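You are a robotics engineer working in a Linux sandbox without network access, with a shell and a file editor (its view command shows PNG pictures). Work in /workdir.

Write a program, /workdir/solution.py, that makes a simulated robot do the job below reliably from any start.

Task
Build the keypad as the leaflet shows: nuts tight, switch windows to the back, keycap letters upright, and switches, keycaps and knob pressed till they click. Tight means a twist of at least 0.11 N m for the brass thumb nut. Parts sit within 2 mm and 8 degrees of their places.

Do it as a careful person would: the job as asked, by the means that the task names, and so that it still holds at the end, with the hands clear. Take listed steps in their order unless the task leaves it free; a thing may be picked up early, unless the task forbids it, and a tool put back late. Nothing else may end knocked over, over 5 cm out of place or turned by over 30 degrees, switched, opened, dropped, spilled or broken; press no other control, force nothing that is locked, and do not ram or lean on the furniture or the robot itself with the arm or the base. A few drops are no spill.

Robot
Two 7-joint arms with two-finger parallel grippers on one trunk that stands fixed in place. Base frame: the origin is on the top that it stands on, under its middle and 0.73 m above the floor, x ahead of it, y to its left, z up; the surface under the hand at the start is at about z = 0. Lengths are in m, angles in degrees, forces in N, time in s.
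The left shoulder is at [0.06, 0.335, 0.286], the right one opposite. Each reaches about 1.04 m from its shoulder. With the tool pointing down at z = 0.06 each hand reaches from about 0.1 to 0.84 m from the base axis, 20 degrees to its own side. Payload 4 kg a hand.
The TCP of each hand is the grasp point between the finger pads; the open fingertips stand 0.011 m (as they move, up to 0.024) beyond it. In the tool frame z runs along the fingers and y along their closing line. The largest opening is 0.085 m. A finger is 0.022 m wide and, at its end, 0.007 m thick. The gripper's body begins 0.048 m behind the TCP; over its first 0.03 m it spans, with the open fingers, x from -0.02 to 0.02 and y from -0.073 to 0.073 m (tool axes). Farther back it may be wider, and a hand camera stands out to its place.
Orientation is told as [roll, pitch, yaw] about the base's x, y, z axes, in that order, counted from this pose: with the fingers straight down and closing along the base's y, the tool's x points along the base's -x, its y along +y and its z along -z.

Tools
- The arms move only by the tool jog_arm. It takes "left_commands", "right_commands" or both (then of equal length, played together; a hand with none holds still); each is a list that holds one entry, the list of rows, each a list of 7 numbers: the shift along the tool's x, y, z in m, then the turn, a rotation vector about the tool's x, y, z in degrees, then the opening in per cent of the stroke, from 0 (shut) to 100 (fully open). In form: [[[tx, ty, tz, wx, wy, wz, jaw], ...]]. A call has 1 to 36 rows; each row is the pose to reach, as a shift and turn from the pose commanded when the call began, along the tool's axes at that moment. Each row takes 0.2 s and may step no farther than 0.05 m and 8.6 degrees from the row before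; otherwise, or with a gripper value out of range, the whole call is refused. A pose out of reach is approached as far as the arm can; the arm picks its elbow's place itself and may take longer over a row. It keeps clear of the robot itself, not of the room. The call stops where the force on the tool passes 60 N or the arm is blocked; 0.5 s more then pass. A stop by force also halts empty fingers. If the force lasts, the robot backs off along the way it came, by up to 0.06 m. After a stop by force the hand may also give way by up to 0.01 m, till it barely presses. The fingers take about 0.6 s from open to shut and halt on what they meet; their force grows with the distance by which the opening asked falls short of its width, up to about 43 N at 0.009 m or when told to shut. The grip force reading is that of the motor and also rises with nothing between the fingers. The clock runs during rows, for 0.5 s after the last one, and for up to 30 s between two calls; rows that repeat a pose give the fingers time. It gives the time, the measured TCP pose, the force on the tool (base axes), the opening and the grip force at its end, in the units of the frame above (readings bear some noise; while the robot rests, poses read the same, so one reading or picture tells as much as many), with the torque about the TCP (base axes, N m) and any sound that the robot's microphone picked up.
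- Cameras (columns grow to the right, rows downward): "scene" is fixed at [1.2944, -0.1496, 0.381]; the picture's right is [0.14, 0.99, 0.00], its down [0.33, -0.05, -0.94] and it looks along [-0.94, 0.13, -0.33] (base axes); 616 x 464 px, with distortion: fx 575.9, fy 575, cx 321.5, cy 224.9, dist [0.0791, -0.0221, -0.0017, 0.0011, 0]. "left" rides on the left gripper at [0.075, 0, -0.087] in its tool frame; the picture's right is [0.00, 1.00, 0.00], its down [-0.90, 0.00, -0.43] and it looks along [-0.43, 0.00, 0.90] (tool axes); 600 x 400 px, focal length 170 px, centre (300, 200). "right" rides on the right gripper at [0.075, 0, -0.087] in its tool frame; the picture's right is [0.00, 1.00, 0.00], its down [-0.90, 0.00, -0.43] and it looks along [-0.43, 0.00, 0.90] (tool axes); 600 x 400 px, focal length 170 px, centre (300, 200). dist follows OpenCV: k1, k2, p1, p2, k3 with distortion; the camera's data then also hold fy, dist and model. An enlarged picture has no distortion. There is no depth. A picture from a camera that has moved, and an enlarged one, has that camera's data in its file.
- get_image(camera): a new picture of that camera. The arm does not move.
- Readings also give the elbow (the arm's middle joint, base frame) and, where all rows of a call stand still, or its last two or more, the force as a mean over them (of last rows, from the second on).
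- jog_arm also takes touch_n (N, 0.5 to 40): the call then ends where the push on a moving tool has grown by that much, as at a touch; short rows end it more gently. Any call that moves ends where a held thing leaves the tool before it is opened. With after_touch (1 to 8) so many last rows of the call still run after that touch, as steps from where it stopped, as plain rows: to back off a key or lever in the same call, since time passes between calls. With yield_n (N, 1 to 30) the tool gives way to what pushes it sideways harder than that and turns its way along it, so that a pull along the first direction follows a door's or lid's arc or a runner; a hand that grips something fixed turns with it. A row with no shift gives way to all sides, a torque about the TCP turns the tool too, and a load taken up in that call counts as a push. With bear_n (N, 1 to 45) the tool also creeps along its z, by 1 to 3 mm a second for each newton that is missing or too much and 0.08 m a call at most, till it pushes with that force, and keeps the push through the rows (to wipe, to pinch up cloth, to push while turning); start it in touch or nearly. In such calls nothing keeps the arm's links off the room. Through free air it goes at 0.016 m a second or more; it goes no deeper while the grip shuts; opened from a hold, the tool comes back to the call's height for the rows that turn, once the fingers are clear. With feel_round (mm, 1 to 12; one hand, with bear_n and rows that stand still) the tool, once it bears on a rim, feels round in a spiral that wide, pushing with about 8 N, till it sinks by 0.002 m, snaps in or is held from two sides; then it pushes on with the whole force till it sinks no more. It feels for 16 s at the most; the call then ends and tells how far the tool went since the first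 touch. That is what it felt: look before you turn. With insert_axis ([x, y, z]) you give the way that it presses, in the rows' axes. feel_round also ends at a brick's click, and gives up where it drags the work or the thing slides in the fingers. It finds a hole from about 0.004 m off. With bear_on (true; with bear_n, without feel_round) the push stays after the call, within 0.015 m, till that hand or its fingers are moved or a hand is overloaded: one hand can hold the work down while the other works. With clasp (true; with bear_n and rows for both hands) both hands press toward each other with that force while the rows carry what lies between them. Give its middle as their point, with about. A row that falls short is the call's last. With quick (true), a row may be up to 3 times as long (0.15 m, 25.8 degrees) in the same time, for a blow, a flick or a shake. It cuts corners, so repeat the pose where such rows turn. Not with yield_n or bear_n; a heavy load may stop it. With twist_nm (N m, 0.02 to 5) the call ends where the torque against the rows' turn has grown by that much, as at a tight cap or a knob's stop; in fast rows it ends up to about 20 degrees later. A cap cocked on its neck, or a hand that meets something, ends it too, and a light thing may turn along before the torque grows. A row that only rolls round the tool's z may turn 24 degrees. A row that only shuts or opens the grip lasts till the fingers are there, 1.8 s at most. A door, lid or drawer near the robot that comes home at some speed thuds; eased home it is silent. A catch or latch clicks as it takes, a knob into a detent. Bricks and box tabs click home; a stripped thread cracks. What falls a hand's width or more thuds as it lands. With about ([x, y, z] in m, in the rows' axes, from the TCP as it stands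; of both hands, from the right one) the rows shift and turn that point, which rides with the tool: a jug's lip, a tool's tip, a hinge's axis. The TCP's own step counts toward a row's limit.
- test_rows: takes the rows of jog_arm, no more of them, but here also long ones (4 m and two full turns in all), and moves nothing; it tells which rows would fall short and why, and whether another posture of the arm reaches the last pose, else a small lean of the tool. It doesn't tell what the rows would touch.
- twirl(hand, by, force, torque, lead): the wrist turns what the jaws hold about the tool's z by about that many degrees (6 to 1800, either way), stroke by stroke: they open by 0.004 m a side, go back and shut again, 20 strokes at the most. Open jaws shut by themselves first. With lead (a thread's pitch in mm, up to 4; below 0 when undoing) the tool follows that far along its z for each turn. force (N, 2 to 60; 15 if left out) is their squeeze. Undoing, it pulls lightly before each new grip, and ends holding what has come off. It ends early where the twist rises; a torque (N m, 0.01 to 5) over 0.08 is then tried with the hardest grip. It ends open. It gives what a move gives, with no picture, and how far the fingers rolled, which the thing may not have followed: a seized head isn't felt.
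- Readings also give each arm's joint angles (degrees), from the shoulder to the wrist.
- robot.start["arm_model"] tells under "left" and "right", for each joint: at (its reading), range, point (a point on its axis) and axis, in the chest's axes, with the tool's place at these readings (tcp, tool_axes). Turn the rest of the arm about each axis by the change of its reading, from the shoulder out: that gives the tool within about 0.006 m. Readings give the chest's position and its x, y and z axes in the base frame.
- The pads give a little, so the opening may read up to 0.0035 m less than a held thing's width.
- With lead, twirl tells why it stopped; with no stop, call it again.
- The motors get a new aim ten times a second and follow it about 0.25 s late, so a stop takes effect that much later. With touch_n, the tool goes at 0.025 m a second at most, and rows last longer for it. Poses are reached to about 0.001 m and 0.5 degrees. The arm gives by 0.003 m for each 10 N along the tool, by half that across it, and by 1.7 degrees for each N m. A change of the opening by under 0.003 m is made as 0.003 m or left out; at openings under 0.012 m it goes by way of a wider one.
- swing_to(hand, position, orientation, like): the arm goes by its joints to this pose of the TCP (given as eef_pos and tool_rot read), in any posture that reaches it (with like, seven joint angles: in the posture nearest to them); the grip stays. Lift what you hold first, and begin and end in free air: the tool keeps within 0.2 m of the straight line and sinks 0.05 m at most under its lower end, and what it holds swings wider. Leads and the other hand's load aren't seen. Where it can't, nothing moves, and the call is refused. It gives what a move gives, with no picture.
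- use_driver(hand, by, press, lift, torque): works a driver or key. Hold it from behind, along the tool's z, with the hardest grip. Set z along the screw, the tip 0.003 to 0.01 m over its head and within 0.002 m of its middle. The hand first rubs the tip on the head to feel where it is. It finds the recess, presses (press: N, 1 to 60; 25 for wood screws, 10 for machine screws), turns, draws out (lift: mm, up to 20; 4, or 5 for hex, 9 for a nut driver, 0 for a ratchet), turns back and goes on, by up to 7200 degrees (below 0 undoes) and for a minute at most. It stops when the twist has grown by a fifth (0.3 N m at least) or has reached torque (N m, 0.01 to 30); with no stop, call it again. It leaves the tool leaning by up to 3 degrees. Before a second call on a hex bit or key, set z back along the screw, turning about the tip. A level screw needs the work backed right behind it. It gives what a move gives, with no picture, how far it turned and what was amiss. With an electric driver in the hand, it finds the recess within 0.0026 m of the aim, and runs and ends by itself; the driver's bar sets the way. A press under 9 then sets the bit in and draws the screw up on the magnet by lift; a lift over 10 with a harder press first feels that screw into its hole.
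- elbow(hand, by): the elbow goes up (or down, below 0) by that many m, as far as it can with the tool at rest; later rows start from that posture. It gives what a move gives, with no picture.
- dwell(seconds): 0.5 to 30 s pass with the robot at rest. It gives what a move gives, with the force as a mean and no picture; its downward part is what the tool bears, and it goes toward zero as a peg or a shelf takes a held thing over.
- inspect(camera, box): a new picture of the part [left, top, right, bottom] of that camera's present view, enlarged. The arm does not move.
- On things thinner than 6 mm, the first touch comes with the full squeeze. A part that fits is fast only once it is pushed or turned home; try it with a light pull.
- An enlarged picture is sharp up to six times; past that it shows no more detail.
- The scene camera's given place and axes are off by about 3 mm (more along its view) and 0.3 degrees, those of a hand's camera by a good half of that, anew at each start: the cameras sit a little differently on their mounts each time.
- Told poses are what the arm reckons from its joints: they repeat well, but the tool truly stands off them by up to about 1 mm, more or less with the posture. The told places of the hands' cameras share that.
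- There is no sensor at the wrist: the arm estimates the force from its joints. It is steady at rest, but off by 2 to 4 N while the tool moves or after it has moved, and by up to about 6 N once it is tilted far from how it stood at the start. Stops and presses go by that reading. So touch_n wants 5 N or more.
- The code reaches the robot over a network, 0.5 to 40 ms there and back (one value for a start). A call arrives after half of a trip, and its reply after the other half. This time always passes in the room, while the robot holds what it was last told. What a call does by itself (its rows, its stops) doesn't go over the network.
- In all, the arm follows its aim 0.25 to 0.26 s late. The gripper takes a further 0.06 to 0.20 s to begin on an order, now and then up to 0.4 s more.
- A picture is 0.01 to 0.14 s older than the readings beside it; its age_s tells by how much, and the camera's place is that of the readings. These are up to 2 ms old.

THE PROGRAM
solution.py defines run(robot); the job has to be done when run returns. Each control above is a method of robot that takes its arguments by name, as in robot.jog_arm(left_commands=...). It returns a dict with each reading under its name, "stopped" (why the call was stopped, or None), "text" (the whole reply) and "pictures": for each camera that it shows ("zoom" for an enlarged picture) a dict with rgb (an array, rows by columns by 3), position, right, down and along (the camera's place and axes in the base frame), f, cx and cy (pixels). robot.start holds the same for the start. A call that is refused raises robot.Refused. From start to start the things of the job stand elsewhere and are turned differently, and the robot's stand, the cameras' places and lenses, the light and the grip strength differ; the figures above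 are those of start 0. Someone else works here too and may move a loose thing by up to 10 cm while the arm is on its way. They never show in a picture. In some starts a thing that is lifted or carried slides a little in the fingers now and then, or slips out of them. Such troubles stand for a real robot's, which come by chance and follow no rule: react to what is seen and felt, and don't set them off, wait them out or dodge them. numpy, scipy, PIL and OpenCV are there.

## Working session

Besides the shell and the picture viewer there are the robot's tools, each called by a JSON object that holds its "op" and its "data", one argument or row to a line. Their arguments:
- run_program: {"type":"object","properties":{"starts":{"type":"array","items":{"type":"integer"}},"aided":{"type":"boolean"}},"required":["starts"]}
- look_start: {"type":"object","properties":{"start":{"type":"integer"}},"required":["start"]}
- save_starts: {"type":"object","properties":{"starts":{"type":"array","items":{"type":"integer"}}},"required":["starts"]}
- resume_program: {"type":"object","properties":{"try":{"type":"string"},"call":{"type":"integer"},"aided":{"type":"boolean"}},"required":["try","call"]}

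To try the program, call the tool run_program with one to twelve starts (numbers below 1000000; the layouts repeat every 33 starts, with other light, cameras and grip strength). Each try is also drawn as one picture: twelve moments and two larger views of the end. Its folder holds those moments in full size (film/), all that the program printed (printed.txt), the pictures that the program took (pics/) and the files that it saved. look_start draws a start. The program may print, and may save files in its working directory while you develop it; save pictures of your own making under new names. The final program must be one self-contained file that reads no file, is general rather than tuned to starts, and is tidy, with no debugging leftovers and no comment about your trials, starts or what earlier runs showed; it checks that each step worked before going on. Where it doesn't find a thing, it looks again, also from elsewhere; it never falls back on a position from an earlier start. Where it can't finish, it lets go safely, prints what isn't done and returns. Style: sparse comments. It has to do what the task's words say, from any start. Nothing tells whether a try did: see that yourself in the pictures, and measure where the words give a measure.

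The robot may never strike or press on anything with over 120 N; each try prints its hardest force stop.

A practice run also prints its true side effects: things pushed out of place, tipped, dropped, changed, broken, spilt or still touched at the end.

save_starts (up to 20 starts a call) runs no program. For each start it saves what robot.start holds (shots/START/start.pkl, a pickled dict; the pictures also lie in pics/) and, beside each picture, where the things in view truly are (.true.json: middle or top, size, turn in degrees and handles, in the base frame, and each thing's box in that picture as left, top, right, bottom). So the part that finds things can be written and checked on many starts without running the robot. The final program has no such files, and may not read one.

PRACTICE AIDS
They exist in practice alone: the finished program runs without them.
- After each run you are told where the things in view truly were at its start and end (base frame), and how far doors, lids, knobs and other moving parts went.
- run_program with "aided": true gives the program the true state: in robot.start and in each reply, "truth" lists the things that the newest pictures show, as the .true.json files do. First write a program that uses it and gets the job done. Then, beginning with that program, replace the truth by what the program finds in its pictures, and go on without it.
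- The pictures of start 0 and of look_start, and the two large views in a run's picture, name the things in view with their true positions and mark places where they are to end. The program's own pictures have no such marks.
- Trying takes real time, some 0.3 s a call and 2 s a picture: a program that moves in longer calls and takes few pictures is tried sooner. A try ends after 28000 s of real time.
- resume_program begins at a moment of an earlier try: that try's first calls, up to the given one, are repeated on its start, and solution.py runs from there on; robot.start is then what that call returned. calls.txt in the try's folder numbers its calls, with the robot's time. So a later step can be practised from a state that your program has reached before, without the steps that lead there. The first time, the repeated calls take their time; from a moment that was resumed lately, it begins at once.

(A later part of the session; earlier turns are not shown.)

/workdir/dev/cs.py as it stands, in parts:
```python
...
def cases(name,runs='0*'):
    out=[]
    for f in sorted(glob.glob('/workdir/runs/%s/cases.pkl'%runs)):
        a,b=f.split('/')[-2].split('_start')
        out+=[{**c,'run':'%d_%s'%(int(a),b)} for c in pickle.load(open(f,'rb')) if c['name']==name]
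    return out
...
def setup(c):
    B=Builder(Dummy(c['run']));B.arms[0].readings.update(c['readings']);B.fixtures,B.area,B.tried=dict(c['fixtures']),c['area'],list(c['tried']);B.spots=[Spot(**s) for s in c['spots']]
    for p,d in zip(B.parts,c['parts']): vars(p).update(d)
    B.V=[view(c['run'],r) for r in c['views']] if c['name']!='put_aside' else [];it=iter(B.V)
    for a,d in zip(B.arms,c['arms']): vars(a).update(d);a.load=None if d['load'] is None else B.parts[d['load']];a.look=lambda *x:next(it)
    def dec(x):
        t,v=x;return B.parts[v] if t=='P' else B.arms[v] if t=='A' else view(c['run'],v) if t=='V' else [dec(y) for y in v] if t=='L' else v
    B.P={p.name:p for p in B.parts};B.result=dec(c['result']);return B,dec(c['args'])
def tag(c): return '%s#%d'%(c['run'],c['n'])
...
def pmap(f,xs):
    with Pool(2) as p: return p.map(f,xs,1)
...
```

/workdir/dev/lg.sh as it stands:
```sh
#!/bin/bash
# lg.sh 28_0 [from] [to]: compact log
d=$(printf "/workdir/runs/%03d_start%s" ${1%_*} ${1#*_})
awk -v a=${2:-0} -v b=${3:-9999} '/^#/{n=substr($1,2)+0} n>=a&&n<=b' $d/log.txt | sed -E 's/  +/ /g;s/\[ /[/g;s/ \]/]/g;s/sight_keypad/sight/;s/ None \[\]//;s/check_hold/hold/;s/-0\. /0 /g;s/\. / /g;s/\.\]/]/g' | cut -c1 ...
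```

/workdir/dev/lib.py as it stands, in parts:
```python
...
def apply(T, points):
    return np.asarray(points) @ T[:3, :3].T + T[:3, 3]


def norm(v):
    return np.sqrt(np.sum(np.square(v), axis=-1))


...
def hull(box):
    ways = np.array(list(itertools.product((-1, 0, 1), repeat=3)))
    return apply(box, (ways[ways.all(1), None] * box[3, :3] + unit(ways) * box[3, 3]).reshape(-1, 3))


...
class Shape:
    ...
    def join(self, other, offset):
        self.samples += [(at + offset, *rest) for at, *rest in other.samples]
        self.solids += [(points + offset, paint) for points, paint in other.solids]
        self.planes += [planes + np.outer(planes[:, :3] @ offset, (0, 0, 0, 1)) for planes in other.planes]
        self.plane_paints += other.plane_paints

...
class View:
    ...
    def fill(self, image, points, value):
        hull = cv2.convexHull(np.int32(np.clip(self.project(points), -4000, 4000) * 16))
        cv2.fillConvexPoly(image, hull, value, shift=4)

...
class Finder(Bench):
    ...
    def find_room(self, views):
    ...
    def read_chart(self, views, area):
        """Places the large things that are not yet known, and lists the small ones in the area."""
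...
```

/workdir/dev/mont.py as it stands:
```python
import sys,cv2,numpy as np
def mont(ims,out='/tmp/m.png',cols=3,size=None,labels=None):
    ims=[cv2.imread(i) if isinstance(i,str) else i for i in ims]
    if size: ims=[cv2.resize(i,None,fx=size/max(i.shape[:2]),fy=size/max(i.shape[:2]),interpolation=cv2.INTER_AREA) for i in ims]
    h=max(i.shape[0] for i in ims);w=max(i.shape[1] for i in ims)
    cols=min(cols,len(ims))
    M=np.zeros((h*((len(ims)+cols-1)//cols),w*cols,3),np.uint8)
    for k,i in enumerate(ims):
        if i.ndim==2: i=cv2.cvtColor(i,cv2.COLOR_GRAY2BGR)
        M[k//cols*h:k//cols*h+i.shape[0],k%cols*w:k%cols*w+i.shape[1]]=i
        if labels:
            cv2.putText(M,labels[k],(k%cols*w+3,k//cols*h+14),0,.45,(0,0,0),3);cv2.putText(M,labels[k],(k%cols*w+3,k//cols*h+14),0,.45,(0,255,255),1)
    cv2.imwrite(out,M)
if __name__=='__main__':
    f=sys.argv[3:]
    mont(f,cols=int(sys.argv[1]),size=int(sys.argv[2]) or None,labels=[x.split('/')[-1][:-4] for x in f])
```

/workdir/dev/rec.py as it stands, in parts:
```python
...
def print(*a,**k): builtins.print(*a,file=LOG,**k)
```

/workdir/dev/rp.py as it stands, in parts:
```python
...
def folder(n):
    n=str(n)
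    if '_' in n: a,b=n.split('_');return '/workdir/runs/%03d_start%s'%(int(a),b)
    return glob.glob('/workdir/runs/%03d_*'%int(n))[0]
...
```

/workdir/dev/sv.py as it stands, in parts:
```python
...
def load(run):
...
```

```bash
cd /workdir/dev; cat dbg.py | sed -n 1,200p | cut -c1-220 | grep -n -A8 '_jog' | head -30; cat > /tmp/g.py <<'E'
import sys,glob,pickle,numpy as np
for d in sorted(glob.glob('/workdir/runs/032_*')):
    try: start,log,*_=pickle.load(open(d+'/rec.pkl','rb'))
    except Exception as e: continue
    prev=start;out=[]
    for i,(n,k,r) in enumerate(log,1):
        if isinstance(r,str) or n=='inspect': continue
        if n=='jog_arm' and k.get('touch_n')==12:
            h='left' if 'left_commands' in k else 'right'
            row=k[h+'_commands'][0][-1];P=lambda r:np.array(r[h+'_eef_pos'])*1e3
            out.append('%.1f/%.1f'%(np.linalg.norm(row[:3])*1e3-np.linalg.norm(P(r)-P(prev)),(P(log[i][2])-P(r))[2]))
        prev=r
    print(d[-3:],' '.join(out))
E
python3 - < /tmp/g.py
```

```text
45:_jog=Arm.jog
46-def jog(s,poses,*x,**o):
47:    r=_jog(s,poses,*x,**o)
48-    if o.get('touch_n')==15 and s.load or r['stopped'] or 'heard' in r['text'] and 'snap' not in r['text']: print('#%d'%s.robot.n,'  jog err',np.round((inv(poses[-1])@s.tool)[:3,3]/MM,1),'F',s.read('contact_force')@s.too
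49-    return r
50-Arm.jog=jog
51-def overlay(name,size=520):
52-    L=LAST;ims=[]
53-    for v in L['views'][:4]:
54-        sh,T=L['shape'],L['T'];m=match_edges(sh,T,v,3,L['screens']);ok=(np.abs(edge_terms(sh,T,v,m)[0])<1.5)&(m[3]>.2)
55-        px=v.project(apply(T,sh.at[m[0]]));c=np.clip(v.project(apply(T,sh.corners)),0,v.size);lo,hi=c.min(0)-25,c.max(0)+25;s=size/(hi-lo).max()
101 -0.7/1.0 -0.1/0.0 -0.7/0.4 0.0/0.0 -0.2/0.1 1.5/5.3 -0.4/1.1 -0.0/-0.2 0.2/0.2 -0.4/0.0 -0.5/0.0 -0.3/0.1 -0.2/0.2 -0.3/0.3 -1.1/0.2 -0.3/0.0 -0.2/1.1 -0.4/0.0 0.3/0.0 0.4/0.0 -0.4/0.1 0.0/-0.1 0.2/-0.1 -0.2/0.0 -0.5/0.2
106 -0.2/0.0 -0.3/-0.1 -1.0/1.2 0.2/0.0 0.2/0.2 0.3/0.1 0.2/0.3 0.6/-0.2 0.2/0.2 -0.0/0.2 0.1/0.1 -0.8/1.1 -0.4/1.1 0.2/0.0 -0.3/0.2 -0.0/-0.1 -0.4/1.4 -0.9/1.1 0.2/0.3 -0.0/0.1 -0.3/0.4 -0.2/0.5 -0.0/0.3 0.3/0.1
110 0.1/0.1 -0.4/-0.2 0.2/0.1 -0.4/0.2 -0.5/0.2 0.3/0.1 -0.1/0.0 -0.5/0.2 -0.2/-0.1 0.1/0.1 0.1/-0.1 0.2/0.1 -0.6/0.0 0.6/0.0 -0.3/0.2 -0.2/-0.1 -0.8/0.1 -0.4/0.2 -0.0/0.2 -0.0/-0.1
111 -0.0/0.2 -0.7/0.1 -0.7/0.0 -0.4/0.1 0.3/0.0 -1.0/0.6 0.1/-0.1 -0.0/-0.1 0.1/0.0 -0.5/0.9 0.3/0.1 -0.1/-0.1 0.3/-0.2 -0.2/-0.1 -0.2/0.0 0.2/0.0 -0.3/0.2 0.0/0.0
113 0.0/-0.1 -0.4/0.0 -0.8/0.3 0.2/0.2 0.2/0.2 -0.7/0.3 -0.5/0.1 -0.5/0.7 -0.8/0.9 0.0/0.0 -0.3/0.3 -0.5/0.0 -0.7/0.9 0.0/0.2 0.6/-0.1 0.4/-0.1 -0.0/0.0 -0.0/0.1 0.5/0.0 -0.4/0.2 0.1/0.2 0.1/0.2 -0.2/-0.1 -0.5/0.2 -0.1/0.3 0.2/0.3 -0.5/0.2 0.1/0.0 -0.2/-0.2
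114 -0.2/0.1 0.1/0.2 -0.3/0.3 -0.0/0.2 -0.1/-0.1 -0.6/0.1 -0.2/0.0 0.0/0.3 -0.3/0.0 -0.2/0.0 0.2/-0.2
117 -0.3/-0.1 0.0/0.0 -0.6/0.1 -0.1/0.2 0.1/-0.1 -0.4/0.1 0.0/-0.1 -0.5/0.4 0.2/0.0 0.7/0.0 0.5/0.2 -0.4/0.3 -0.1/0.0 -0.0/-0.1 0.6/0.3 0.2/0.0 0.2/0.1 -0.8/0.8 -0.3/0.2 0.1/0.1 -0.3/0.0 -0.2/-0.3 0.4/0.1 0.3/0.0 -0.6/0.7 -0.4/0.2 -0.1/0.1 -0.5/0.3 0.1/0.2 -0.6/0.3
118 -0.8/0.2 0.4/-0.2 0.3/0.8 -0.2/-0.1 -0.3/0.3 -0.4/-0.1 -0.6/-0.1 -0.3/0.1 -0.4/0.1 -0.2/0.2 -0.3/-0.1 -0.8/1.0 -0.2/0.4 -0.3/-0.1 -0.1/0.0 -0.2/0.2
119 -0.1/0.1 -0.9/0.9 -0.9/1.0 0.1/0.5 0.8/0.2 0.2/-0.1 -0.2/0.2 -0.5/1.4 -0.6/0.1 -0.1/20.3 0.9/0.2 0.5/-0.1 0.4/-0.2 -0.4/-0.1 0.3/0.3 -0.6/-0.1 -0.5/1.2 0.1/-0.2 -0.4/0.2 -0.4/0.1 -0.0/-0.1 1.0/0.0 0.1/-0.2 -0.7/0.1 -0.1/0.0 -0.5/0.1 0.1/-0.1 0.4/-0.1 -0.0/0.1 -0.5/0.1 -0.3/0.1 -0.0/0.1 -0.4/0.2 0.2/0.0
122 -0.3/-0.2 -0.6/0.7 0.0/-0.2 -0.2/0.0 -0.0/0.3 0.1/0.2 -0.6/-0.1 -0.6/-0.1 -0.2/0.0 -0.4/0.1 -0.3/0.8 0.8/-0.1 -0.0/0.0 -0.3/0.1 -0.8/0.2 -0.4/0.1 -0.0/-0.2 0.2/0.1 -0.3/-0.1 0.1/0.0
```

```bash
cd /workdir/dev; W=125 bash lg.sh 32_119 175 300 | grep -v 'jog err'; python3 rp.py 32_119 197 199 | cut -c1-200;  python3 rp.py 32_119 235 237 | cut -c1-200; echo; W=125 bash lg.sh 32_122 60 140 | grep -v 'jog err';  python3 rp.py 32_122 124 126 | cut -c1-200
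```

```text
#175 t179/203 identify yellow keycap [593.8 -76.2 -0] y-0 t0 
#178 t181/205 identify left nut [578.9 27.6 -0] y-7 t0 
#178 t181/205 plan left nut r c0.8 lean0 pitch0 tip[0 0 1.5] 
#182 t185/207 review left nut [578.8 27.7 0] y-5 t0 ag0.96 
#187 t192/212 hold w15.5 ag0.91 d[-0.3 -0.3 0.5] r[-0.1 -1.6 -0] 
#188 LOST in swing_to w0.0 z78 True
#188 TROUBLE left nut : the left nut is not where it should be
#192 t201/219 identify left nut [879.2 84.3 0] y-6 t0 
#192 t201/219 plan left nut l c3.0 lean30 pitch30 tip[-7.9 0 5.2] 
#196 t208/224 review left nut [878.6 84.3 0] y-6 t0 ag1.00 
#199 LOST in jog_arm w0.0 z62 True
#199 TROUBLE left nut : the left nut is not where it should be
#203 t218/232 identify yellow switch [527 -119.2 0] y100 t0 
#209 t224/239 identify left nut [877.4 92.1 8] y-180 t90 
#209 t224/239 plan left nut l c5.3 lean40 pitch90 tip[-6.4 0.1 6] 
#213 t233/245 review left nut [877.2 91.9 8] y-180 t90 ag0.96 
#218 t239/252 hold w11.9 ag0.44 d[-0.3 0 -0.2] r[0 0.1 -0] 
#222 t246/265 hold w11.9 ag0.32 d[-0.3 0 0.1] r[0 2.3 -0] 
#225 t252/273 put_aside 
#228 t255/279 identify left nut [535.8 74.1 8] y-100 t90 
#228 t255/279 plan left nut r c5.3 lean60 pitch30 tip[-1.4 0 4.5] 
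#234 t270/288 review left nut [534.1 73.2 8] y-100 t90 ag0.81 
#237 LOST in jog_arm w0.0 z66 True
#237 TROUBLE left nut : the left nut is not where it should be
#240 t280/300 identify left nut [809.4 40.3 28.4] y90 t112 
#240 t280/300 plan left nut l c5.9 lean52 pitch60 tip[-4.3 0 11.4] 
#247 t299/314 review left nut None ag0.03 !! the left nut is not where it should be 
#247 TROUBLE left nut : the left nut is not where it should be
#251 t308/323 identify left nut [716.6 26.7 36.8] y-90 t110 
#251 t308/323 plan left nut l c12.4 lean45 pitch100 tip[0.1 0 16.1] 
#255 t316/329 review left nut None ag0.19 !! the left nut is not where it should be 
#255 TROUBLE left nut : the left nut is not where it should be
#259 t325/338 identify left nut [714.7 -65.5 7.9] y-90 t77 
#259 t325/340 plan left nut 
#259 TROUBLE left nut : no hand can take the left nut
#262 t334/348 identify left nut [713.5 -52.8 15.6] y90 t105 
#262 t334/351 plan left nut r c4.2 lean0 pitch105 tip[0 3.9 7] 
#266 t344/357 review left nut [713.4 -52.2 16.3] y91 t97 ag0.61 
#266 t344/361 plan left nut r c8.0 lean20 pitch101 tip[8.5 -2.5 7.8] 
#270 t351/366 review left nut [713.6 -52.6 16.1] y90 t94 ag0.88 
#273 LOST in jog_arm w0.0 z87 False
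#273 TROUBLE left nut : the left nut is not where it should be
#281 t368/379 identify left nut [549 72.2 12] y-9 t180 
#281 t368/379 plan left nut l c23.8 lean60 pitch120 tip[4.3 0 2.6] 
#286 t377/386 review left nut [548.7 72.4 12] y-10 t180 ag0.86 
#291 t383/392 hold w15.1 ag0.99 d[-2.9 0 3.8] r[-0.2 -3.4 -0.2] 
#294 t394/409 hold w15.1 ag0.97 d[-0.2 0.2 -0.1] r[0 0.1 0] 
#297 t400/415 put_aside 
#300 t404/421 identify left nut [540.2 74.6 8] y-79 t90 
#300 t404/421 plan left nut r c5.0 lean60 pitch30 tip[-1.4 0 4.5] 
197 jog_a l 210.6 [-0.4, 0.3, 49.7, 0.2, 24.2] touch_n=12 -> [875.3  87.3  27.2] F [-1.3, -0.2, 4.5] T 0.12 w24.1
198 jog_a l 212.0 [0.0, 0.0, 0.0, 0.0, 0.0] -> [875.4  87.2  27.4] F [-0.5, 0.4, 5.4] T 0.09 w15.5
199 jog_a l 213.3 [22.5, 0.0, -39.0, 0.0, 0.0] -> [875.   86.6  62.2] F [-1.4, 0.0, 2.5] T 0.1 w0.0 stopped in row 5 (left hand): the held thing left the tool; the commanded pose is now the 
235 jog_a r 272.9 [-0.8, 1.0, 48.7, 0.2, 24.2] touch_n=12 -> [509.1  77.5  21.5] F [1.8, -0.8, -1.0] T -0.01 w24.1
236 jog_a r 274.1 [0.0, 0.0, 0.0, 0.0, 0.0] -> [509.   77.5  21.7] F [2.1, -0.8, -0.3] T -0.01 w15.8
237 jog_a r 275.9 [39.0, -0.0, -22.5, 0.0, 0.0] -> [509.   77.5  66.4] F [0.6, -0.3, -0.5] T -0.17 w0.0 stopped in row 6 (right hand): the held thing left the tool; the commanded pose is now the

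#63 t49/80 locate base [774.2 -195.4 -0] y158 t0 
#63 t49/81 workable False [774.2 -195.4 -0] y158 t0 
#63 t49/82 plan base r c0.9 lean0 pitch0 tip[15 0 2.5] 
#69 t56/87 review base [774.5 -195.8 0.1] y158 t0 ag0.93 
#76 t64/97 hold w56.0 ag0.56 d[-0.1 0.5 -1.1] r[0 -0.6 0.1] 
#76 t64/101 workable True [425 -210 1.3] y-120 t0 
#77 LOST in swing_to w0.0 z66 True
#77 t70/106 put_aside !! the base is not where it should be 
#77 TROUBLE base : the base is not where it should be
#85 t75/113 locate base [701.2 -182.1 -0] y-173 t0 
#85 t75/113 workable False [701.2 -182.1 -0] y-173 t0 
#85 t75/113 plan base r c0.2 lean0 pitch0 tip[0 0 2.5] 
#91 t81/118 review base [701.1 -181.6 0.1] y-173 t0 ag0.98 
#98 t88/125 hold w56.0 ag0.92 d[-0.2 0 0.2] r[0.3 0 -0.2] 
#98 t88/127 workable True [425 -210 0] y-120 t0 
#103 t94/134 hold w56.0 ag0.90 d[0 0 1.2] r[0.1 0 0.1] 
#106 t100/139 put_aside 
#111 t102/143 locate base [424.7 -210.5 0] y-120 t0 
#111 t102/144 workable True [424.7 -210.5 0] y-120 t0 
#116 t109/151 locate board [218.2 -76.3 0] y151 t0 
#116 t109/151 plan board l c1.1 lean0 pitch0 tip[-46 0 2.6] 
#123 t120/158 review board [218.2 -76.3 0] y151 t0 ag0.05 
#126 LOST in jog_arm w0.0 z72 False
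#126 TROUBLE board : the board is not where it should be
#134 t131/170 locate board [154.8 -64.7 -0] y149 t0 
#134 t131/170 plan board l c0.9 lean0 pitch0 tip[-46 0 2.6] 
#140 t137/174 review board [154.7 -64.6 -0.1] y149 t0 ag0.95 
124 jog_a l 123.0 [-0.0, 0.0, 50.0, 0.0, 19.8] touch_n=12 -> [258.4 -98.7  26.9] F [0.7, 0.9, -0.9] T 0.22 w19.7
125 jog_a l 124.3 [0.0, 0.0, 0.0, 0.0, 0.0] -> [258.4 -98.6  26.7] F [0.7, 1.1, -1.1] T 0.21 w0.0
126 jog_a l 126.1 [0.0, -0.0, -45.0, 0.0, 0.0] -> [258.4 -98.9  72.3] F [0.1, 0.6, -1.1] T 0.05 w0.0
```

```bash
cd /workdir/runs/032_start119; python3 ../../dev/mont.py 5 330 o218.jpg o240.jpg o251.jpg o259.jpg o262.jpg o266.jpg o270.jpg o281.jpg o286.jpg o192.jpg; W=125 bash ../../dev/lg.sh 32_119 300 420 | grep -v 'jog err\|sight'; cat ../../dev/src/20_fit.py | sed -n 1,110p
```

```text
#300 t404/421 identify left nut [540.2 74.6 8] y-79 t90 
#300 t404/421 plan left nut r c5.0 lean60 pitch30 tip[-1.4 0 4.5] 
#306 t420/431 review left nut [538.8 73.8 8] y-79 t90 ag0.87 
#311 TROUBLE left nut : the fingers met something at the left nut
#315 t432/444 identify left nut [528.9 72.4 9.6] y-79 t91 
#315 t432/444 plan left nut l c5.5 lean31 pitch60 tip[-2.5 0 8.4] 
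#319 t440/450 review left nut [527.1 71.6 7.5] y-76 t90 ag0.68 
#324 t447/456 hold w15.8 ag0.87 d[0.3 0.1 0.3] r[0 1.2 0] 
#329 t466/479 hold w15.8 ag0.64 d[-1 -0.4 0.1] r[0 -0.7 -0.1] 
#332 t472/484 put_aside 
#336 t477/488 identify left nut [336.2 -135.5 12] y-1 t180 
#336 t477/489 plan left nut l c24.9 lean60 pitch120 tip[4.3 0 2.6] 
#341 t483/493 review left nut [335.7 -135.4 12] y-2 t180 ag0.83 
#346 t490/500 hold w15.8 ag0.93 d[-2.3 0 3.8] r[-0.3 -3.6 -0.7] 
#349 t503/514 hold w15.8 ag0.99 d[-0.2 0.1 -0.1] r[0 0.4 0] 
#352 t509/519 put_aside 
#355 t512/525 identify left nut [344.8 -133.5 8] y-80 t90 
#355 t512/525 plan left nut l c5.7 lean30 pitch60 tip[-2.5 0 8.4] 
#359 t523/532 review left nut [345.7 -132.7 8] y-79 t90 ag0.95 
#364 t530/539 hold w15.8 ag0.94 d[1.1 0.3 -0.2] r[0 1.6 0] 
#368 t537/547 hold w15.8 ag0.96 d[0.2 -0.1 -0.8] r[0 0 -0] 
#371 t543/552 put_aside 
#374 t546/556 identify left nut [502.4 -58.7 0] y2 t0 
#374 t546/556 plan left nut r c1.2 lean0 pitch0 tip[0 0 1.5] 
#379 t555/562 review left nut [500.9 -59.1 0] y-2 t0 ag0.89 
#384 t562/569 hold w15.1 ag0.86 d[0.3 0 0.4] r[0 -1 0] 
#392 t568/577 hold w15.1 ag0.94 d[-0.6 0 0.2] r[0 -0.6 0] 
#399 t576/602 height left nut 4.40 ag0.91 d[0.2 -0.1 0.2] r[0 0 0.3] 
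#399 t576/602 turning r c-8.9 lean0 pitch0 tip[0 0 6] half75 / l c0.7 lean15 pitch15 tip[72 -47 6.8] 
#409 t594/615 height left nut 4.83 ag0.89 d[0.1 0.1 0.5] r[0 0 0.3] 
# ---------------------------------------------------------------- pictures

HUES = {"red": (-32, 12), "yellow": (30, 68), "brass": (22, 62), "wood": (12, 38),
        "green": (105, 172), "blue": (195, 236), "purple": (248, 300)}


class View:
    """A picture with the camera's pose (x right, y down, z along)."""

    def __init__(self, picture, mount, white, tool=None, opening=None):
        axes = np.stack([picture[k] for k in ("right", "down", "along")], 1)
        self.told = pose(picture["position"], Rotation.from_matrix(axes).as_matrix())
        self.place = self.told @ mount
        self.f = picture["f"]
        self.centre = np.array([picture["cx"], picture["cy"]]) - 0.5
        self.rgb = cv2.GaussianBlur(np.float32(picture["rgb"]), (0, 0), 0.7) / np.float32(white)
        self.size = np.array(self.rgb.shape[1::-1])
        self.grey = self.rgb.mean(2)
        self.hue, saturation, value = cv2.split(cv2.cvtColor(self.rgb, cv2.COLOR_RGB2HSV))
        self.saturation = saturation * value / (value + 8)
        self.glare = ramp(np.float32(picture["rgb"][..., :2].min(2)), 235, 250)
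        self.maps = {}
        self.free = np.ones(self.grey.shape, np.uint8)
        self.tool = tool
        if tool is not None:
            for corners in hand_outline(opening):
                self.cover(apply(tool, corners))

    def project(self, points):
        q = (np.asarray(points) - self.place[:3, 3]) @ self.place[:3, :3]
        return self.centre + self.f * q[..., :2] / np.maximum(q[..., 2:], 1e-3)

    def ray(self, pixels):
        q = (np.asarray(pixels, float) - self.centre) / self.f
        return unit(np.concatenate([q, np.ones_like(q[..., :1])], -1) @ self.place[:3, :3].T)

    def on_level(self, pixels, z):
        ray = self.ray(pixels)
        return self.place[:3, 3] + ray * (z - self.place[2, 3]) / np.minimum(ray[..., 2:], -1e-3)

    def fill(self, image, points, value):
        hull = cv2.convexHull(np.int32(np.clip(self.project(points), -4000, 4000) * 16))
        cv2.fillConvexPoly(image, hull, value, shift=4)

    def cover(self, points):
        self.fill(self.free, points, 0)

    def sample(self, image, pixels):
        pixels = np.float32(pixels)
        grid = pixels.reshape(-1, pixels.shape[-2], 2)
        return cv2.remap(image, grid, None, cv2.INTER_LINEAR).reshape(pixels.shape[:-1] + image.shape[2:])

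    def shows(self, pixels):
        return self.sample(self.free, pixels) > 0

    def paper(self):
        warmth = cv2.GaussianBlur(np.log((self.rgb[..., 0] + 1) / (self.rgb[..., 2] + 1)), (0, 0), 1)
        return ramp(warmth, 0.02, 0.07) * ramp(warmth, 0.2, 0.15) * ramp(self.grey, 100, 140)

    def likeness(self, paint):
        """Per pixel, a measure that is higher on that paint than beside it."""
        if paint not in self.maps:
            if paint in HUES:
                low, high = HUES[paint]
                inside = (high - low) / 2 - np.abs(wrap(self.hue - (low + high) / 2))
                self.maps[paint] = np.maximum(ramp(inside, -4, 4) * ramp(self.saturation, 0.1, 0.4),
                                              self.glare * (paint == "brass"))
            else:
                self.maps[paint] = np.log(self.grey + 8) * (2.5 if paint == "light" else -1.5)
        return self.maps[paint]


# ---------------------------------------------------------------- fitting shapes to pictures

def outline(shape, T, view, screens=()):
    """Samples of the shape's edges at which the picture should change its paint."""
    eye = apply(inv(T), view.place[:3, 3])
    sight = unit(eye - shape.at)
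    hidden_seam = shape.seam & (np.sum(shape.beyond * sight, 1) > 0)
    index = np.flatnonzero((np.sum(shape.facing * sight, 1) > 0.3 * shape.hole) & ~hidden_seam)
    if len(index):
        index = index[view.shows(view.project(apply(T, shape.at[index])))]
    if not len(index):
        return index, np.zeros((0, 2)), np.zeros(0, int)
    at, sight = shape.at[index], sight[index]
    across = unit(np.cross(shape.along[index], sight))
    across *= np.sign(np.sum(across * shape.outward[index], 1))[:, None]
    reach = norm(eye - at)
    inner, _ = shape.cast(eye, at - 0.02 * MM * shape.outward[index])
    outer, paint = shape.cast(eye, at + across * (2.5 * reach / view.f)[:, None])
    paint[shape.hole[index]] = -1
    keep = (inner > reach - 0.1 * MM) & (paint != shape.paint[index])
    keep &= shape.hole[index] | (outer > reach - 1.5 * MM)
    for other, S in screens:
        to_other = inv(S) @ T
        for side in (-2, 2):
            aim = at + across * (side * reach / view.f)[:, None]
            keep &= other.cast(apply(to_other, eye), apply(to_other, aim))[0] > reach - 1.5 * MM
    pixels = view.project(apply(T, at))
    tangent = unit(view.project(apply(T, at + 0.1 * MM * shape.along[index])) - pixels)
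    normal = tangent[:, ::-1] * [1, -1]
    normal *= np.sign(np.sum(normal * (view.project(apply(T, at + 0.1 * MM * across)) - pixels), 1))[:, None]
    return index[keep], normal[keep], paint[keep]


def match_edges(shape, T, view, span, screens=()):
    """For each visible edge sample: its index, image normal, the edge found and its strength."""
    index, normal, beside = outline(shape, T, view, screens)
    if not len(index):
        return index, normal, normal, np.zeros(0)
```

View /tmp/m.png

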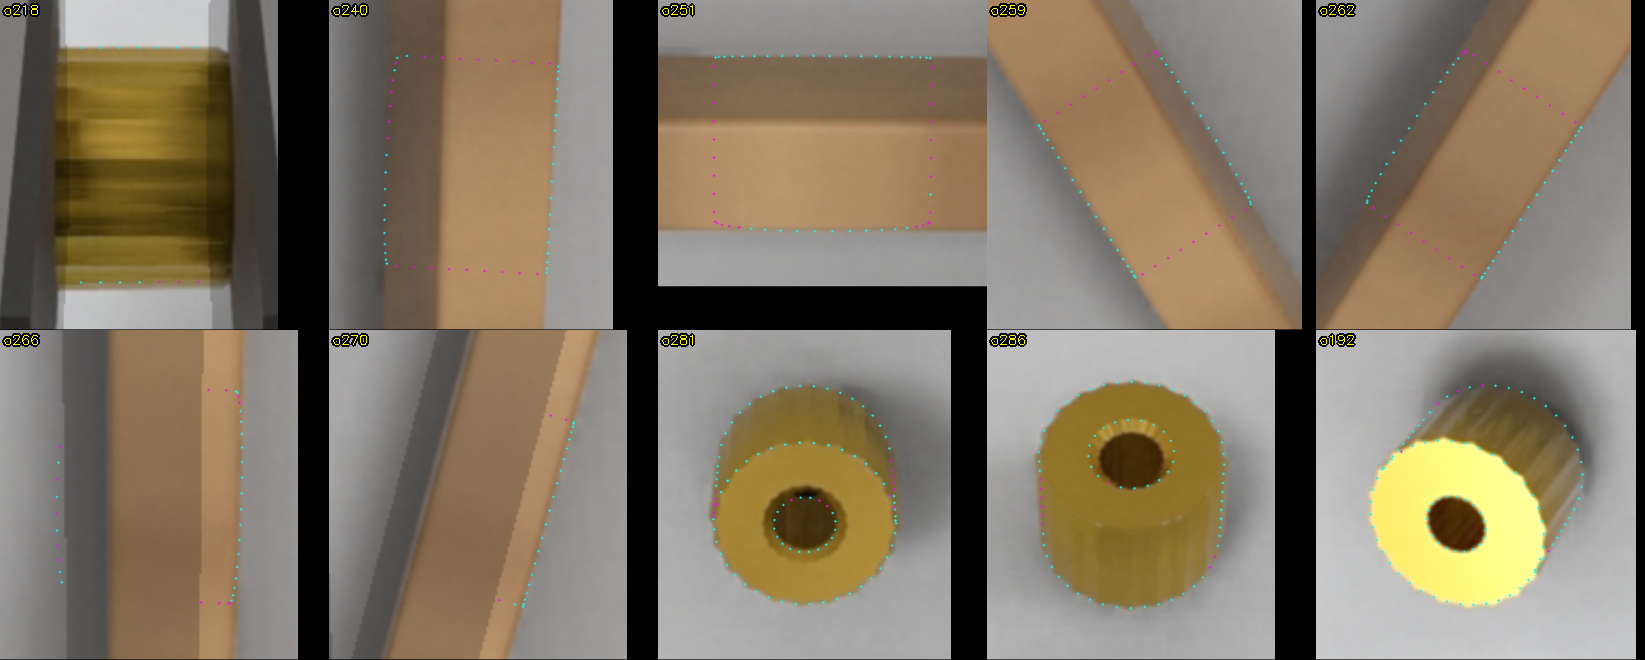

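```bash
cd /workdir/dev; cat cs.py | cut -c1-200; cat reg.py | cut -c1-200; sed -n 160,248p src/20_fit.py
```

```text
"""cases: python3 - 30_36 ... < cs.py  replays (if needed) and archives pictures as jpg; cases()/setup() load them"""
from rp import *
import lib
from lib import *
from mont import mont
from cu import crop
from multiprocessing import Pool
import functools
def archive(n):
    R=Replay(n);f=R.d+'/cases.pkl'
    if not os.path.exists(f):
        g={};exec(compile(open('/workdir/dev/snap/%s.py'%n.split('_')[0]).read()+open('/workdir/dev/case.py').read(),'snap','exec'),g);g['overlay']=lambda *a:0;g['print']=lambda *a,**k:0;g['LIMIT']=1e
        R.log=R.log[:900]
        try: g['run'](R)
        except End as e: print(n,'END',e)
        pickle.dump(g['CASES'],open(f,'wb'))
    os.makedirs(R.d+'/jpg',exist_ok=True)
    for i,p in R.files.items():
        if 48<i<1500: cv2.imwrite(R.d+'/jpg/%d.jpg'%(i+1),cv2.imread(p),[1,95,cv2.IMWRITE_JPEG_SAMPLING_FACTOR,cv2.IMWRITE_JPEG_SAMPLING_FACTOR_444])
@functools.lru_cache(2)
def reclog(run): return pickle.load(open(folder(run)+'/rec.pkl','rb'))[:2]
def cases(name,runs='0*'):
    out=[]
    for f in sorted(glob.glob('/workdir/runs/%s/cases.pkl'%runs)):
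        a,b=f.split('/')[-2].split('_start')
        out+=[{**c,'run':'%d_%s'%(int(a),b)} for c in pickle.load(open(f,'rb')) if c['name']==name]
    return out
def case(name,run,n): return [c for c in cases(name,os.path.basename(folder(run))) if c['n']<=n][-1]
def view(run,rec):
    n,mount,white,tool,op=rec;p=reclog(run)[1][n-1][2]['pictures']['zoom']
    return View({**p,'rgb':cv2.imread(folder(run)+'/jpg/%d.jpg'%n)[...,::-1].copy()},mount,white,tool,op)
KIT=lib.kit();lib.kit=lambda:KIT
class Dummy:
    Refused=KeyError
    def __init__(s,run): s.start=reclog(run)[0]
def setup(c):
    B=Builder(Dummy(c['run']));B.arms[0].readings.update(c['readings']);B.fixtures,B.area,B.tried=dict(c['fixtures']),c['area'],list(c['tried']);B.spots=[Spot(**s) for s in c['spots']]
    for p,d in zip(B.parts,c['parts']): vars(p).update(d)
    B.V=[view(c['run'],r) for r in c['views']] if c['name']!='put_aside' else [];it=iter(B.V)
    for a,d in zip(B.arms,c['arms']): vars(a).update(d);a.load=None if d['load'] is None else B.parts[d['load']];a.look=lambda *x:next(it)
    def dec(x):
        t,v=x;return B.parts[v] if t=='P' else B.arms[v] if t=='A' else view(c['run'],v) if t=='V' else [dec(y) for y in v] if t=='L' else v
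    B.P={p.name:p for p in B.parts};B.result=dec(c['result']);return B,dec(c['args'])
def tag(c): return '%s#%d'%(c['run'],c['n'])
def partof(c):
    for t,v in c['args'][1]:
        if t=='P': return KIT[v]
    for t,v in c['args'][1]:
        if t=='A' and c['arms'][v]['load'] is not None: return KIT[c['arms'][v]['load']]
def pmap(f,xs):
    with Pool(2) as p: return p.map(f,xs,1)
if __name__=='__main__': pmap(archive,sys.argv[1:])
"""regression on archived cases: python3 - runs name... < reg.py"""
from cs import *
def dd(A,B): return None if A is None or B is None else np.round(np.array(apart(A,B))*[1e3,1],1)
def f(c):
    B,a=setup(c);p=partof(c)
    try: r=getattr(B,c['name'])(*a)
    except Trouble as e: r=str(e)
    except StopIteration: return tag(c)+' views'
    o=B.result;n=c['name'];head='%s %s %s'%(tag(c),n,p and p.name)
    if isinstance(r,str)!=isinstance(o,str): return '%s old %s new %s'%(head,o if isinstance(o,str) else 'ok',r if isinstance(r,str) else 'ok')
    if isinstance(r,str): return
    if n=='identify':
        if not r and not o: return
        if not r or not o: return '%s old %s new %s'%(head,o and o[0].name,r and r[0].name)
        d=dd(r[1],o[1]);d[1]*=len(r[0].twins)==1
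        if r[0] is not o[0] or d[0]>1 or d[1]>3: return '%s %s %s %s'%(head,o[0].name,r[0].name,d)
    if n=='locate' and (dd(r,o) is None or dd(r,o)[0]>.5): return '%s %s %s'%(head,dd(r,o),r is not None)
    if n=='review' and (dd(p.at,c['after'][KIT.index(p)])>[.7,3]).any(): return '%s %s'%(head,dd(p.at,c['after'][KIT.index(p)]))
    if n=='check_hold':
        d=dd(a[0].hold,c['holds'][B.arms.index(a[0])])
        if d[0]>.4 or d[1]>2: return '%s %s'%(head,d)
    if n=='sight_keypad':
        A,O=B.base.at,c['after'][0];d=np.round([norm((A-O)[:2,3])*1e3,heading(A)-heading(O)],1)
        if d[0]>.6 or abs(d[1])>.4: return '%s %s'%(head,d)
    if n=='height' and abs(r-o)>.0005: return '%s old %.1f new %.1f'%(head,o*1e3,r*1e3)
for n in sys.argv[2:]:
    C=cases(n,sys.argv[1]);print(n,len(C))
    for l in pmap(f,C):
        if l: print('  ',l)
    frame = np.kron(np.eye(2), axes.T) / np.r_[np.array(spread[:3]) * MM, np.radians(spread[3:])][:, None]
    T = guess if start is None else start
    scales = [view.f / norm(view.place[:3, 3] - apply(T, shape.middle)) for view in views]
    for share in (1, 0.7, 0.4, 0.2, 0, 0):
        spans = [int(np.clip(reach * share * scale, 3, 40)) for scale in scales]
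        matches = [match_edges(shape, T, view, span, screens) for view, span in zip(views, spans)]
        for sharp in (0.5, 0.25, 0.15):
            middle = apply(T, shape.middle)
            H = frame.T @ frame
            g = H @ np.r_[middle - apply(guess, shape.middle), rotvec(T @ inv(guess))]
            for view, match, span in zip(views, matches, spans):
                residual, gradient, points = edge_terms(shape, T, view, match)
                J = np.hstack([gradient, np.cross(points - middle, gradient)])
                weight = match[3] / (1 + (residual / (span * sharp)) ** 2) ** 2 / span
                H = H + J.T @ (J * weight[:, None])
                g = g + J.T @ (weight * residual)
            T = nudged(T, -np.linalg.solve(H, g), shape.middle)
    agree = [(np.abs(edge_terms(shape, T, view, match)[0]) < 1.5) & (match[3] > 0.2)
             for view, match in zip(views, matches)]
    agree = np.concatenate(agree)
    return T, agree.sum() / max(len(agree), 25)


def contrast(shape, poses, views):
    """For some poses near each other, how strongly the pictures change across the shape's edges."""
    scores = np.zeros(len(poses))
    for view in views:
        index, normal, _ = outline(shape, poses[len(poses) // 2], view)
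        if len(index):
            pixels = view.project(shape.at[index] @ poses[:, :3, :3].swapaxes(1, 2) + poses[:, None, :3, 3])
            image = np.where(view.free[..., None], np.log(view.rgb + 8), np.nan)
            step = view.sample(image, pixels + 2.5 * normal) - view.sample(image, pixels - 2.5 * normal)
            scores += np.nansum(np.tanh(2 * norm(step)), 1)
    return scores


class Patch:
    """The paints in a picture around a point, to be compared with those of a shape."""

    def __init__(self, view, point, paint):
        self.view, self.eye, self.paint = view, view.place[:3, 3], paint
        self.grid = np.dstack(np.mgrid[-33:34, -33:34] * 0.8 * MM) @ rot(swing(Z, unit(point - self.eye)))[:, :2].T
        value, coloured = view.rgb.max(2), view.likeness(paint if paint in HUES else "red")
        near = view.project(point + self.grid)
        value = value / np.average(view.sample(value, near) + 1, weights=view.sample(coloured, near) ** 4 + 1e-9)
        dark = ramp(value, 0.65, 0.4)
        self.evidence = (2 * np.dstack([coloured, dark, (1 - coloured) * (1 - dark)]) - 1) * view.free[..., None]
        self.evidence = np.float32(self.evidence)

    def compare(self, shape, T):
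        """What is seen around the shape's middle, and what should be seen there."""
        grid = apply(T, shape.middle) + self.grid
        inner = grid[14:-14, 14:-14]
        paints = shape.cast(apply(inv(T), self.eye), apply(inv(T), inner.reshape(-1, 3)))[1].reshape(inner.shape[:2])
        dark, light = paints == PAINTS.index("dark"), paints == PAINTS.index("light")
        wanted = np.dstack([(paints >= 0) & ~dark & ~light, 2 * dark, 2 * light])
        return self.view.sample(self.evidence, self.view.project(grid)), np.float32(wanted)

    def likeliest(self, shape, guesses, count):
        if self.paint not in HUES:
            return guesses[::2] + guesses[-1:]
        scored = []
        for T in guesses:
            _, score, _, (u, v) = cv2.minMaxLoc(cv2.matchTemplate(*self.compare(shape, T), cv2.TM_CCORR))
            scored.append((score, pose(self.grid[v + 19, u + 19]) @ T))
        return [T for _, T in sorted(scored, key=first)[-count:]]

    def rate(self, shape, T):
        """How much paint the shape accounts for, and what share of the shape is borne out."""
        if self.paint not in HUES:
            return 1, 1
        seen, wanted = self.compare(shape, T)
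        votes = seen[14:-14, 14:-14] * wanted
        return votes.sum(), votes.sum() / max(np.abs(votes).sum(), 100)


def read_letter(part, T, view):
    """A keycap's pose, turned so that its letter is the way up that the picture shows."""
    if part.kind != "keycap" or angle(T[:3, 2], unit((view.place - T)[:3, 3])) > 65:
        return T
    z, ink, paint = part.shape.marks[0]
    image = view.rgb.min(2) if PAINTS[paint] == "light" else -view.rgb.max(2)

    def likeness(S):
        face = view.sample(image, view.project(apply(S, FACE + z * Z)))
        wide = 30 if part.paint == "purple" else 60
        return cv2.matchTemplate(face[67:-67, wide - 8:8 - wide], ink[75:-75, wide:-wide], cv2.TM_CCOEFF_NORMED).max()

    return max((T @ turn(Z, side) for side in part.sides[::1 + (part.paint == "purple")]), key=likeness)
```

```bash
cd /workdir/dev; cat > /tmp/a.py <<'E'
from cs import *
import collections
def f(c):
    B,a=setup(c);p,T=B.result;v=a[2]
    m=np.zeros_like(v.free);v.fill(m,apply(T,p.shape.corners),1);m=(m>0)&(v.saturation>.25)&(v.glare<.5)
    return c['run'],tag(c),np.percentile(v.hue[m],[3,10,50,90]).round(),np.percentile(v.saturation[m],[10,50,90]).round(2)
C=[c for c in cases('identify') if c['result'][0]=='L' and c['result'][1][0][1] in(3,4) and os.path.exists(folder(c['run'])+'/jpg')]
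seen=set()
for r,t,h,s in pmap(f,C):
    if r not in seen or h[2]<40: print(t,h,s)
    seen.add(r)
E
rm ../runs/032_start122/cases.pkl; OMP_NUM_THREADS=1 python3 - < /tmp/a.py; cat > /tmp/s.py <<'E'
import sys; sys.path.insert(0,'/workdir/dev')
from sv import *
from multiprocessing import Pool
def f(run):
    B,V=load(run); B.find_room(V); B.read_chart(V,B.area);H=[];S=[]
    for v in V:
        m=np.zeros_like(v.free)
        for b in B.fixtures['rest']: v.fill(m,hull(b),1)
        m=(m*v.free>0)&(v.saturation>.3);H+=[v.hue[m]];S+=[v.saturation[m]]
    return run,np.percentile(np.concatenate(H),[10,50,90,97]).round(),np.percentile(np.concatenate(S),[50,97]).round(2),[(s.paint[0],round(float(s.strength),2)) for s in B.spots if s.paint=='yellow']
with Pool(2) as p:
    for r in p.map(f,sys.argv[1:],1): print(*r)
E
OMP_NUM_THREADS=1 python3 - 32_101 32_106 32_110 32_111 32_113 32_114 32_117 32_118 32_119 32_122 31_33 31_34 31_49 31_61 31_65 31_71 31_72 31_90 31_95 < /tmp/s.py
```

```text
30_36#146 [32. 35. 40. 41.] [0.42 0.77 0.79]
30_37#147 [33. 36. 40. 42.] [0.44 0.73 0.75]
30_41#171 [34. 36. 40. 41.] [0.42 0.73 0.75]
30_42#167 [34. 36. 43. 43.] [0.45 0.71 0.73]
30_43#147 [25. 34. 49. 57.] [0.4  0.53 0.64]
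30_46#220 [32. 35. 40. 41.] [0.42 0.75 0.77]
30_50#160 [28. 33. 47. 52.] [0.42 0.58 0.67]
30_50#269 [29. 31. 34. 48.] [0.3  0.47 0.8 ]
30_62#123 [34. 36. 40. 42.] [0.42 0.75 0.77]
31_33#154 [35. 37. 41. 42.] [0.42 0.74 0.76]
31_34#151 [33. 36. 41. 42.] [0.44 0.73 0.75]
31_49#210 [35. 41. 43. 43.] [0.53 0.71 0.72]
31_61#151 [34. 36. 41. 41.] [0.43 0.73 0.74]
31_65#202 [31. 36. 41. 42.] [0.41 0.77 0.79]
31_71#337 [31. 34. 41. 42.] [0.43 0.75 0.76]
31_72#177 [34. 36. 41. 42.] [0.43 0.74 0.76]
31_90#237 [34. 36. 40. 41.] [0.41 0.76 0.78]
31_95#314 [32. 36. 42. 43.] [0.45 0.73 0.75]
32_101#272 [29. 35. 44. 48.] [0.44 0.66 0.72]
32_106#151 [34. 36. 40. 41.] [0.41 0.75 0.77]
32_110#175 [31. 35. 41. 42.] [0.44 0.74 0.76]
32_111#234 [28. 32. 44. 51.] [0.42 0.65 0.72]
32_113#328 [33. 35. 41. 42.] [0.43 0.76 0.79]
32_114#147 [34. 36. 40. 41.] [0.41 0.73 0.74]
32_117#146 [30. 36. 40. 42.] [0.42 0.78 0.81]
32_118#176 [33. 36. 41. 42.] [0.43 0.72 0.74]
32_119#178 [31. 35. 40. 41.] [0.42 0.76 0.78]
32_119#240 [26. 27. 29. 30.] [0.35 0.49 0.5 ]
32_119#251 [28. 28. 30. 31.] [0.42 0.48 0.5 ]
32_119#259 [25. 26. 29. 30.] [0.33 0.5  0.52]
32_119#262 [25. 27. 28. 30.] [0.34 0.49 0.51]
32_119#505 [26. 27. 29. 30.] [0.32 0.5  0.52]
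32_119#516 [25. 27. 28. 30.] [0.31 0.47 0.49]
32_119#519 [25. 25. 27. 30.] [0.37 0.4  0.46]
32_119#538 [26. 27. 29. 31.] [0.41 0.47 0.48]
32_119#549 [26. 26. 29. 30.] [0.42 0.47 0.48]
32_119#570 [26. 27. 29. 30.] [0.34 0.46 0.47]
32_119#573 [25. 26. 28. 30.] [0.33 0.38 0.44]
32_119#588 [27. 28. 29. 31.] [0.48 0.5  0.51]
32_119#598 [25. 27. 29. 31.] [0.37 0.38 0.43]
32_119#616 [26. 28. 29. 31.] [0.42 0.46 0.48]
32_119#624 [25. 26. 27. 29.] [0.33 0.35 0.41]
32_101 [27. 29. 31. 32.] [0.5 0.6] [('y', 0.83), ('y', 0.79), ('y', 0.79), ('y', 0.75)]
32_106 [25. 28. 30. 31.] [0.41 0.53] [('y', 0.83), ('y', 0.79), ('y', 0.78), ('y', 0.68)]
32_110 [26. 28. 30. 31.] [0.44 0.54] [('y', 0.83), ('y', 0.81), ('y', 0.8), ('y', 0.72)]
32_111 [26. 29. 32. 37.] [0.44 0.59] [('y', 0.8), ('y', 0.79), ('y', 0.77), ('y', 0.76)]
32_113 [26. 29. 31. 31.] [0.46 0.54] [('y', 0.83), ('y', 0.8), ('y', 0.79), ('y', 0.71)]
32_114 [26. 28. 30. 31.] [0.43 0.51] [('y', 0.82), ('y', 0.81), ('y', 0.81), ('y', 0.81)]
32_117 [26. 28. 30. 31.] [0.46 0.54] [('y', 0.82), ('y', 0.82), ('y', 0.8), ('y', 0.79)]
32_118 [25. 28. 31. 33.] [0.41 0.57] [('y', 0.83), ('y', 0.79), ('y', 0.78), ('y', 0.75)]
32_119 [26. 29. 31. 32.] [0.45 0.55] [('y', 0.82), ('y', 0.82), ('y', 0.77), ('y', 0.74)]
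32_122 [25. 28. 30. 31.] [0.44 0.52] [('y', 0.83), ('y', 0.82), ('y', 0.81), ('y', 0.79)]
31_33 [25. 28. 30. 33.] [0.41 0.51] [('y', 0.83), ('y', 0.81), ('y', 0.79), ('y', 0.75)]
31_34 [27. 29. 32. 33.] [0.48 0.58] [('y', 0.83), ('y', 0.82), ('y', 0.81), ('y', 0.78)]
31_49 [27. 29. 32. 35.] [0.46 0.55] [('y', 0.83), ('y', 0.8), ('y', 0.76), ('y', 0.76), ('y', 0.36)]
31_61 [ 27.  29.  40. 137.] [0.45 0.57] [('y', 0.83), ('y', 0.82), ('y', 0.8), ('y', 0.75)]
31_65 [26. 29. 31. 32.] [0.45 0.55] [('y', 0.82), ('y', 0.81), ('y', 0.76), ('y', 0.73)]
31_71 [27. 29. 32. 33.] [0.46 0.56] [('y', 0.82), ('y', 0.8), ('y', 0.77), ('y', 0.77)]
31_72 [26. 29. 31. 33.] [0.47 0.57] [('y', 0.83), ('y', 0.81), ('y', 0.8), ('y', 0.79)]
31_90 [26. 28. 31. 32.] [0.42 0.55] [('y', 0.83), ('y', 0.81), ('y', 0.77), ('y', 0.76)]
31_95 [26. 29. 31. 33.] [0.46 0.58] [('y', 0.83), ('y', 0.81), ('y', 0.78), ('y', 0.75)]
```

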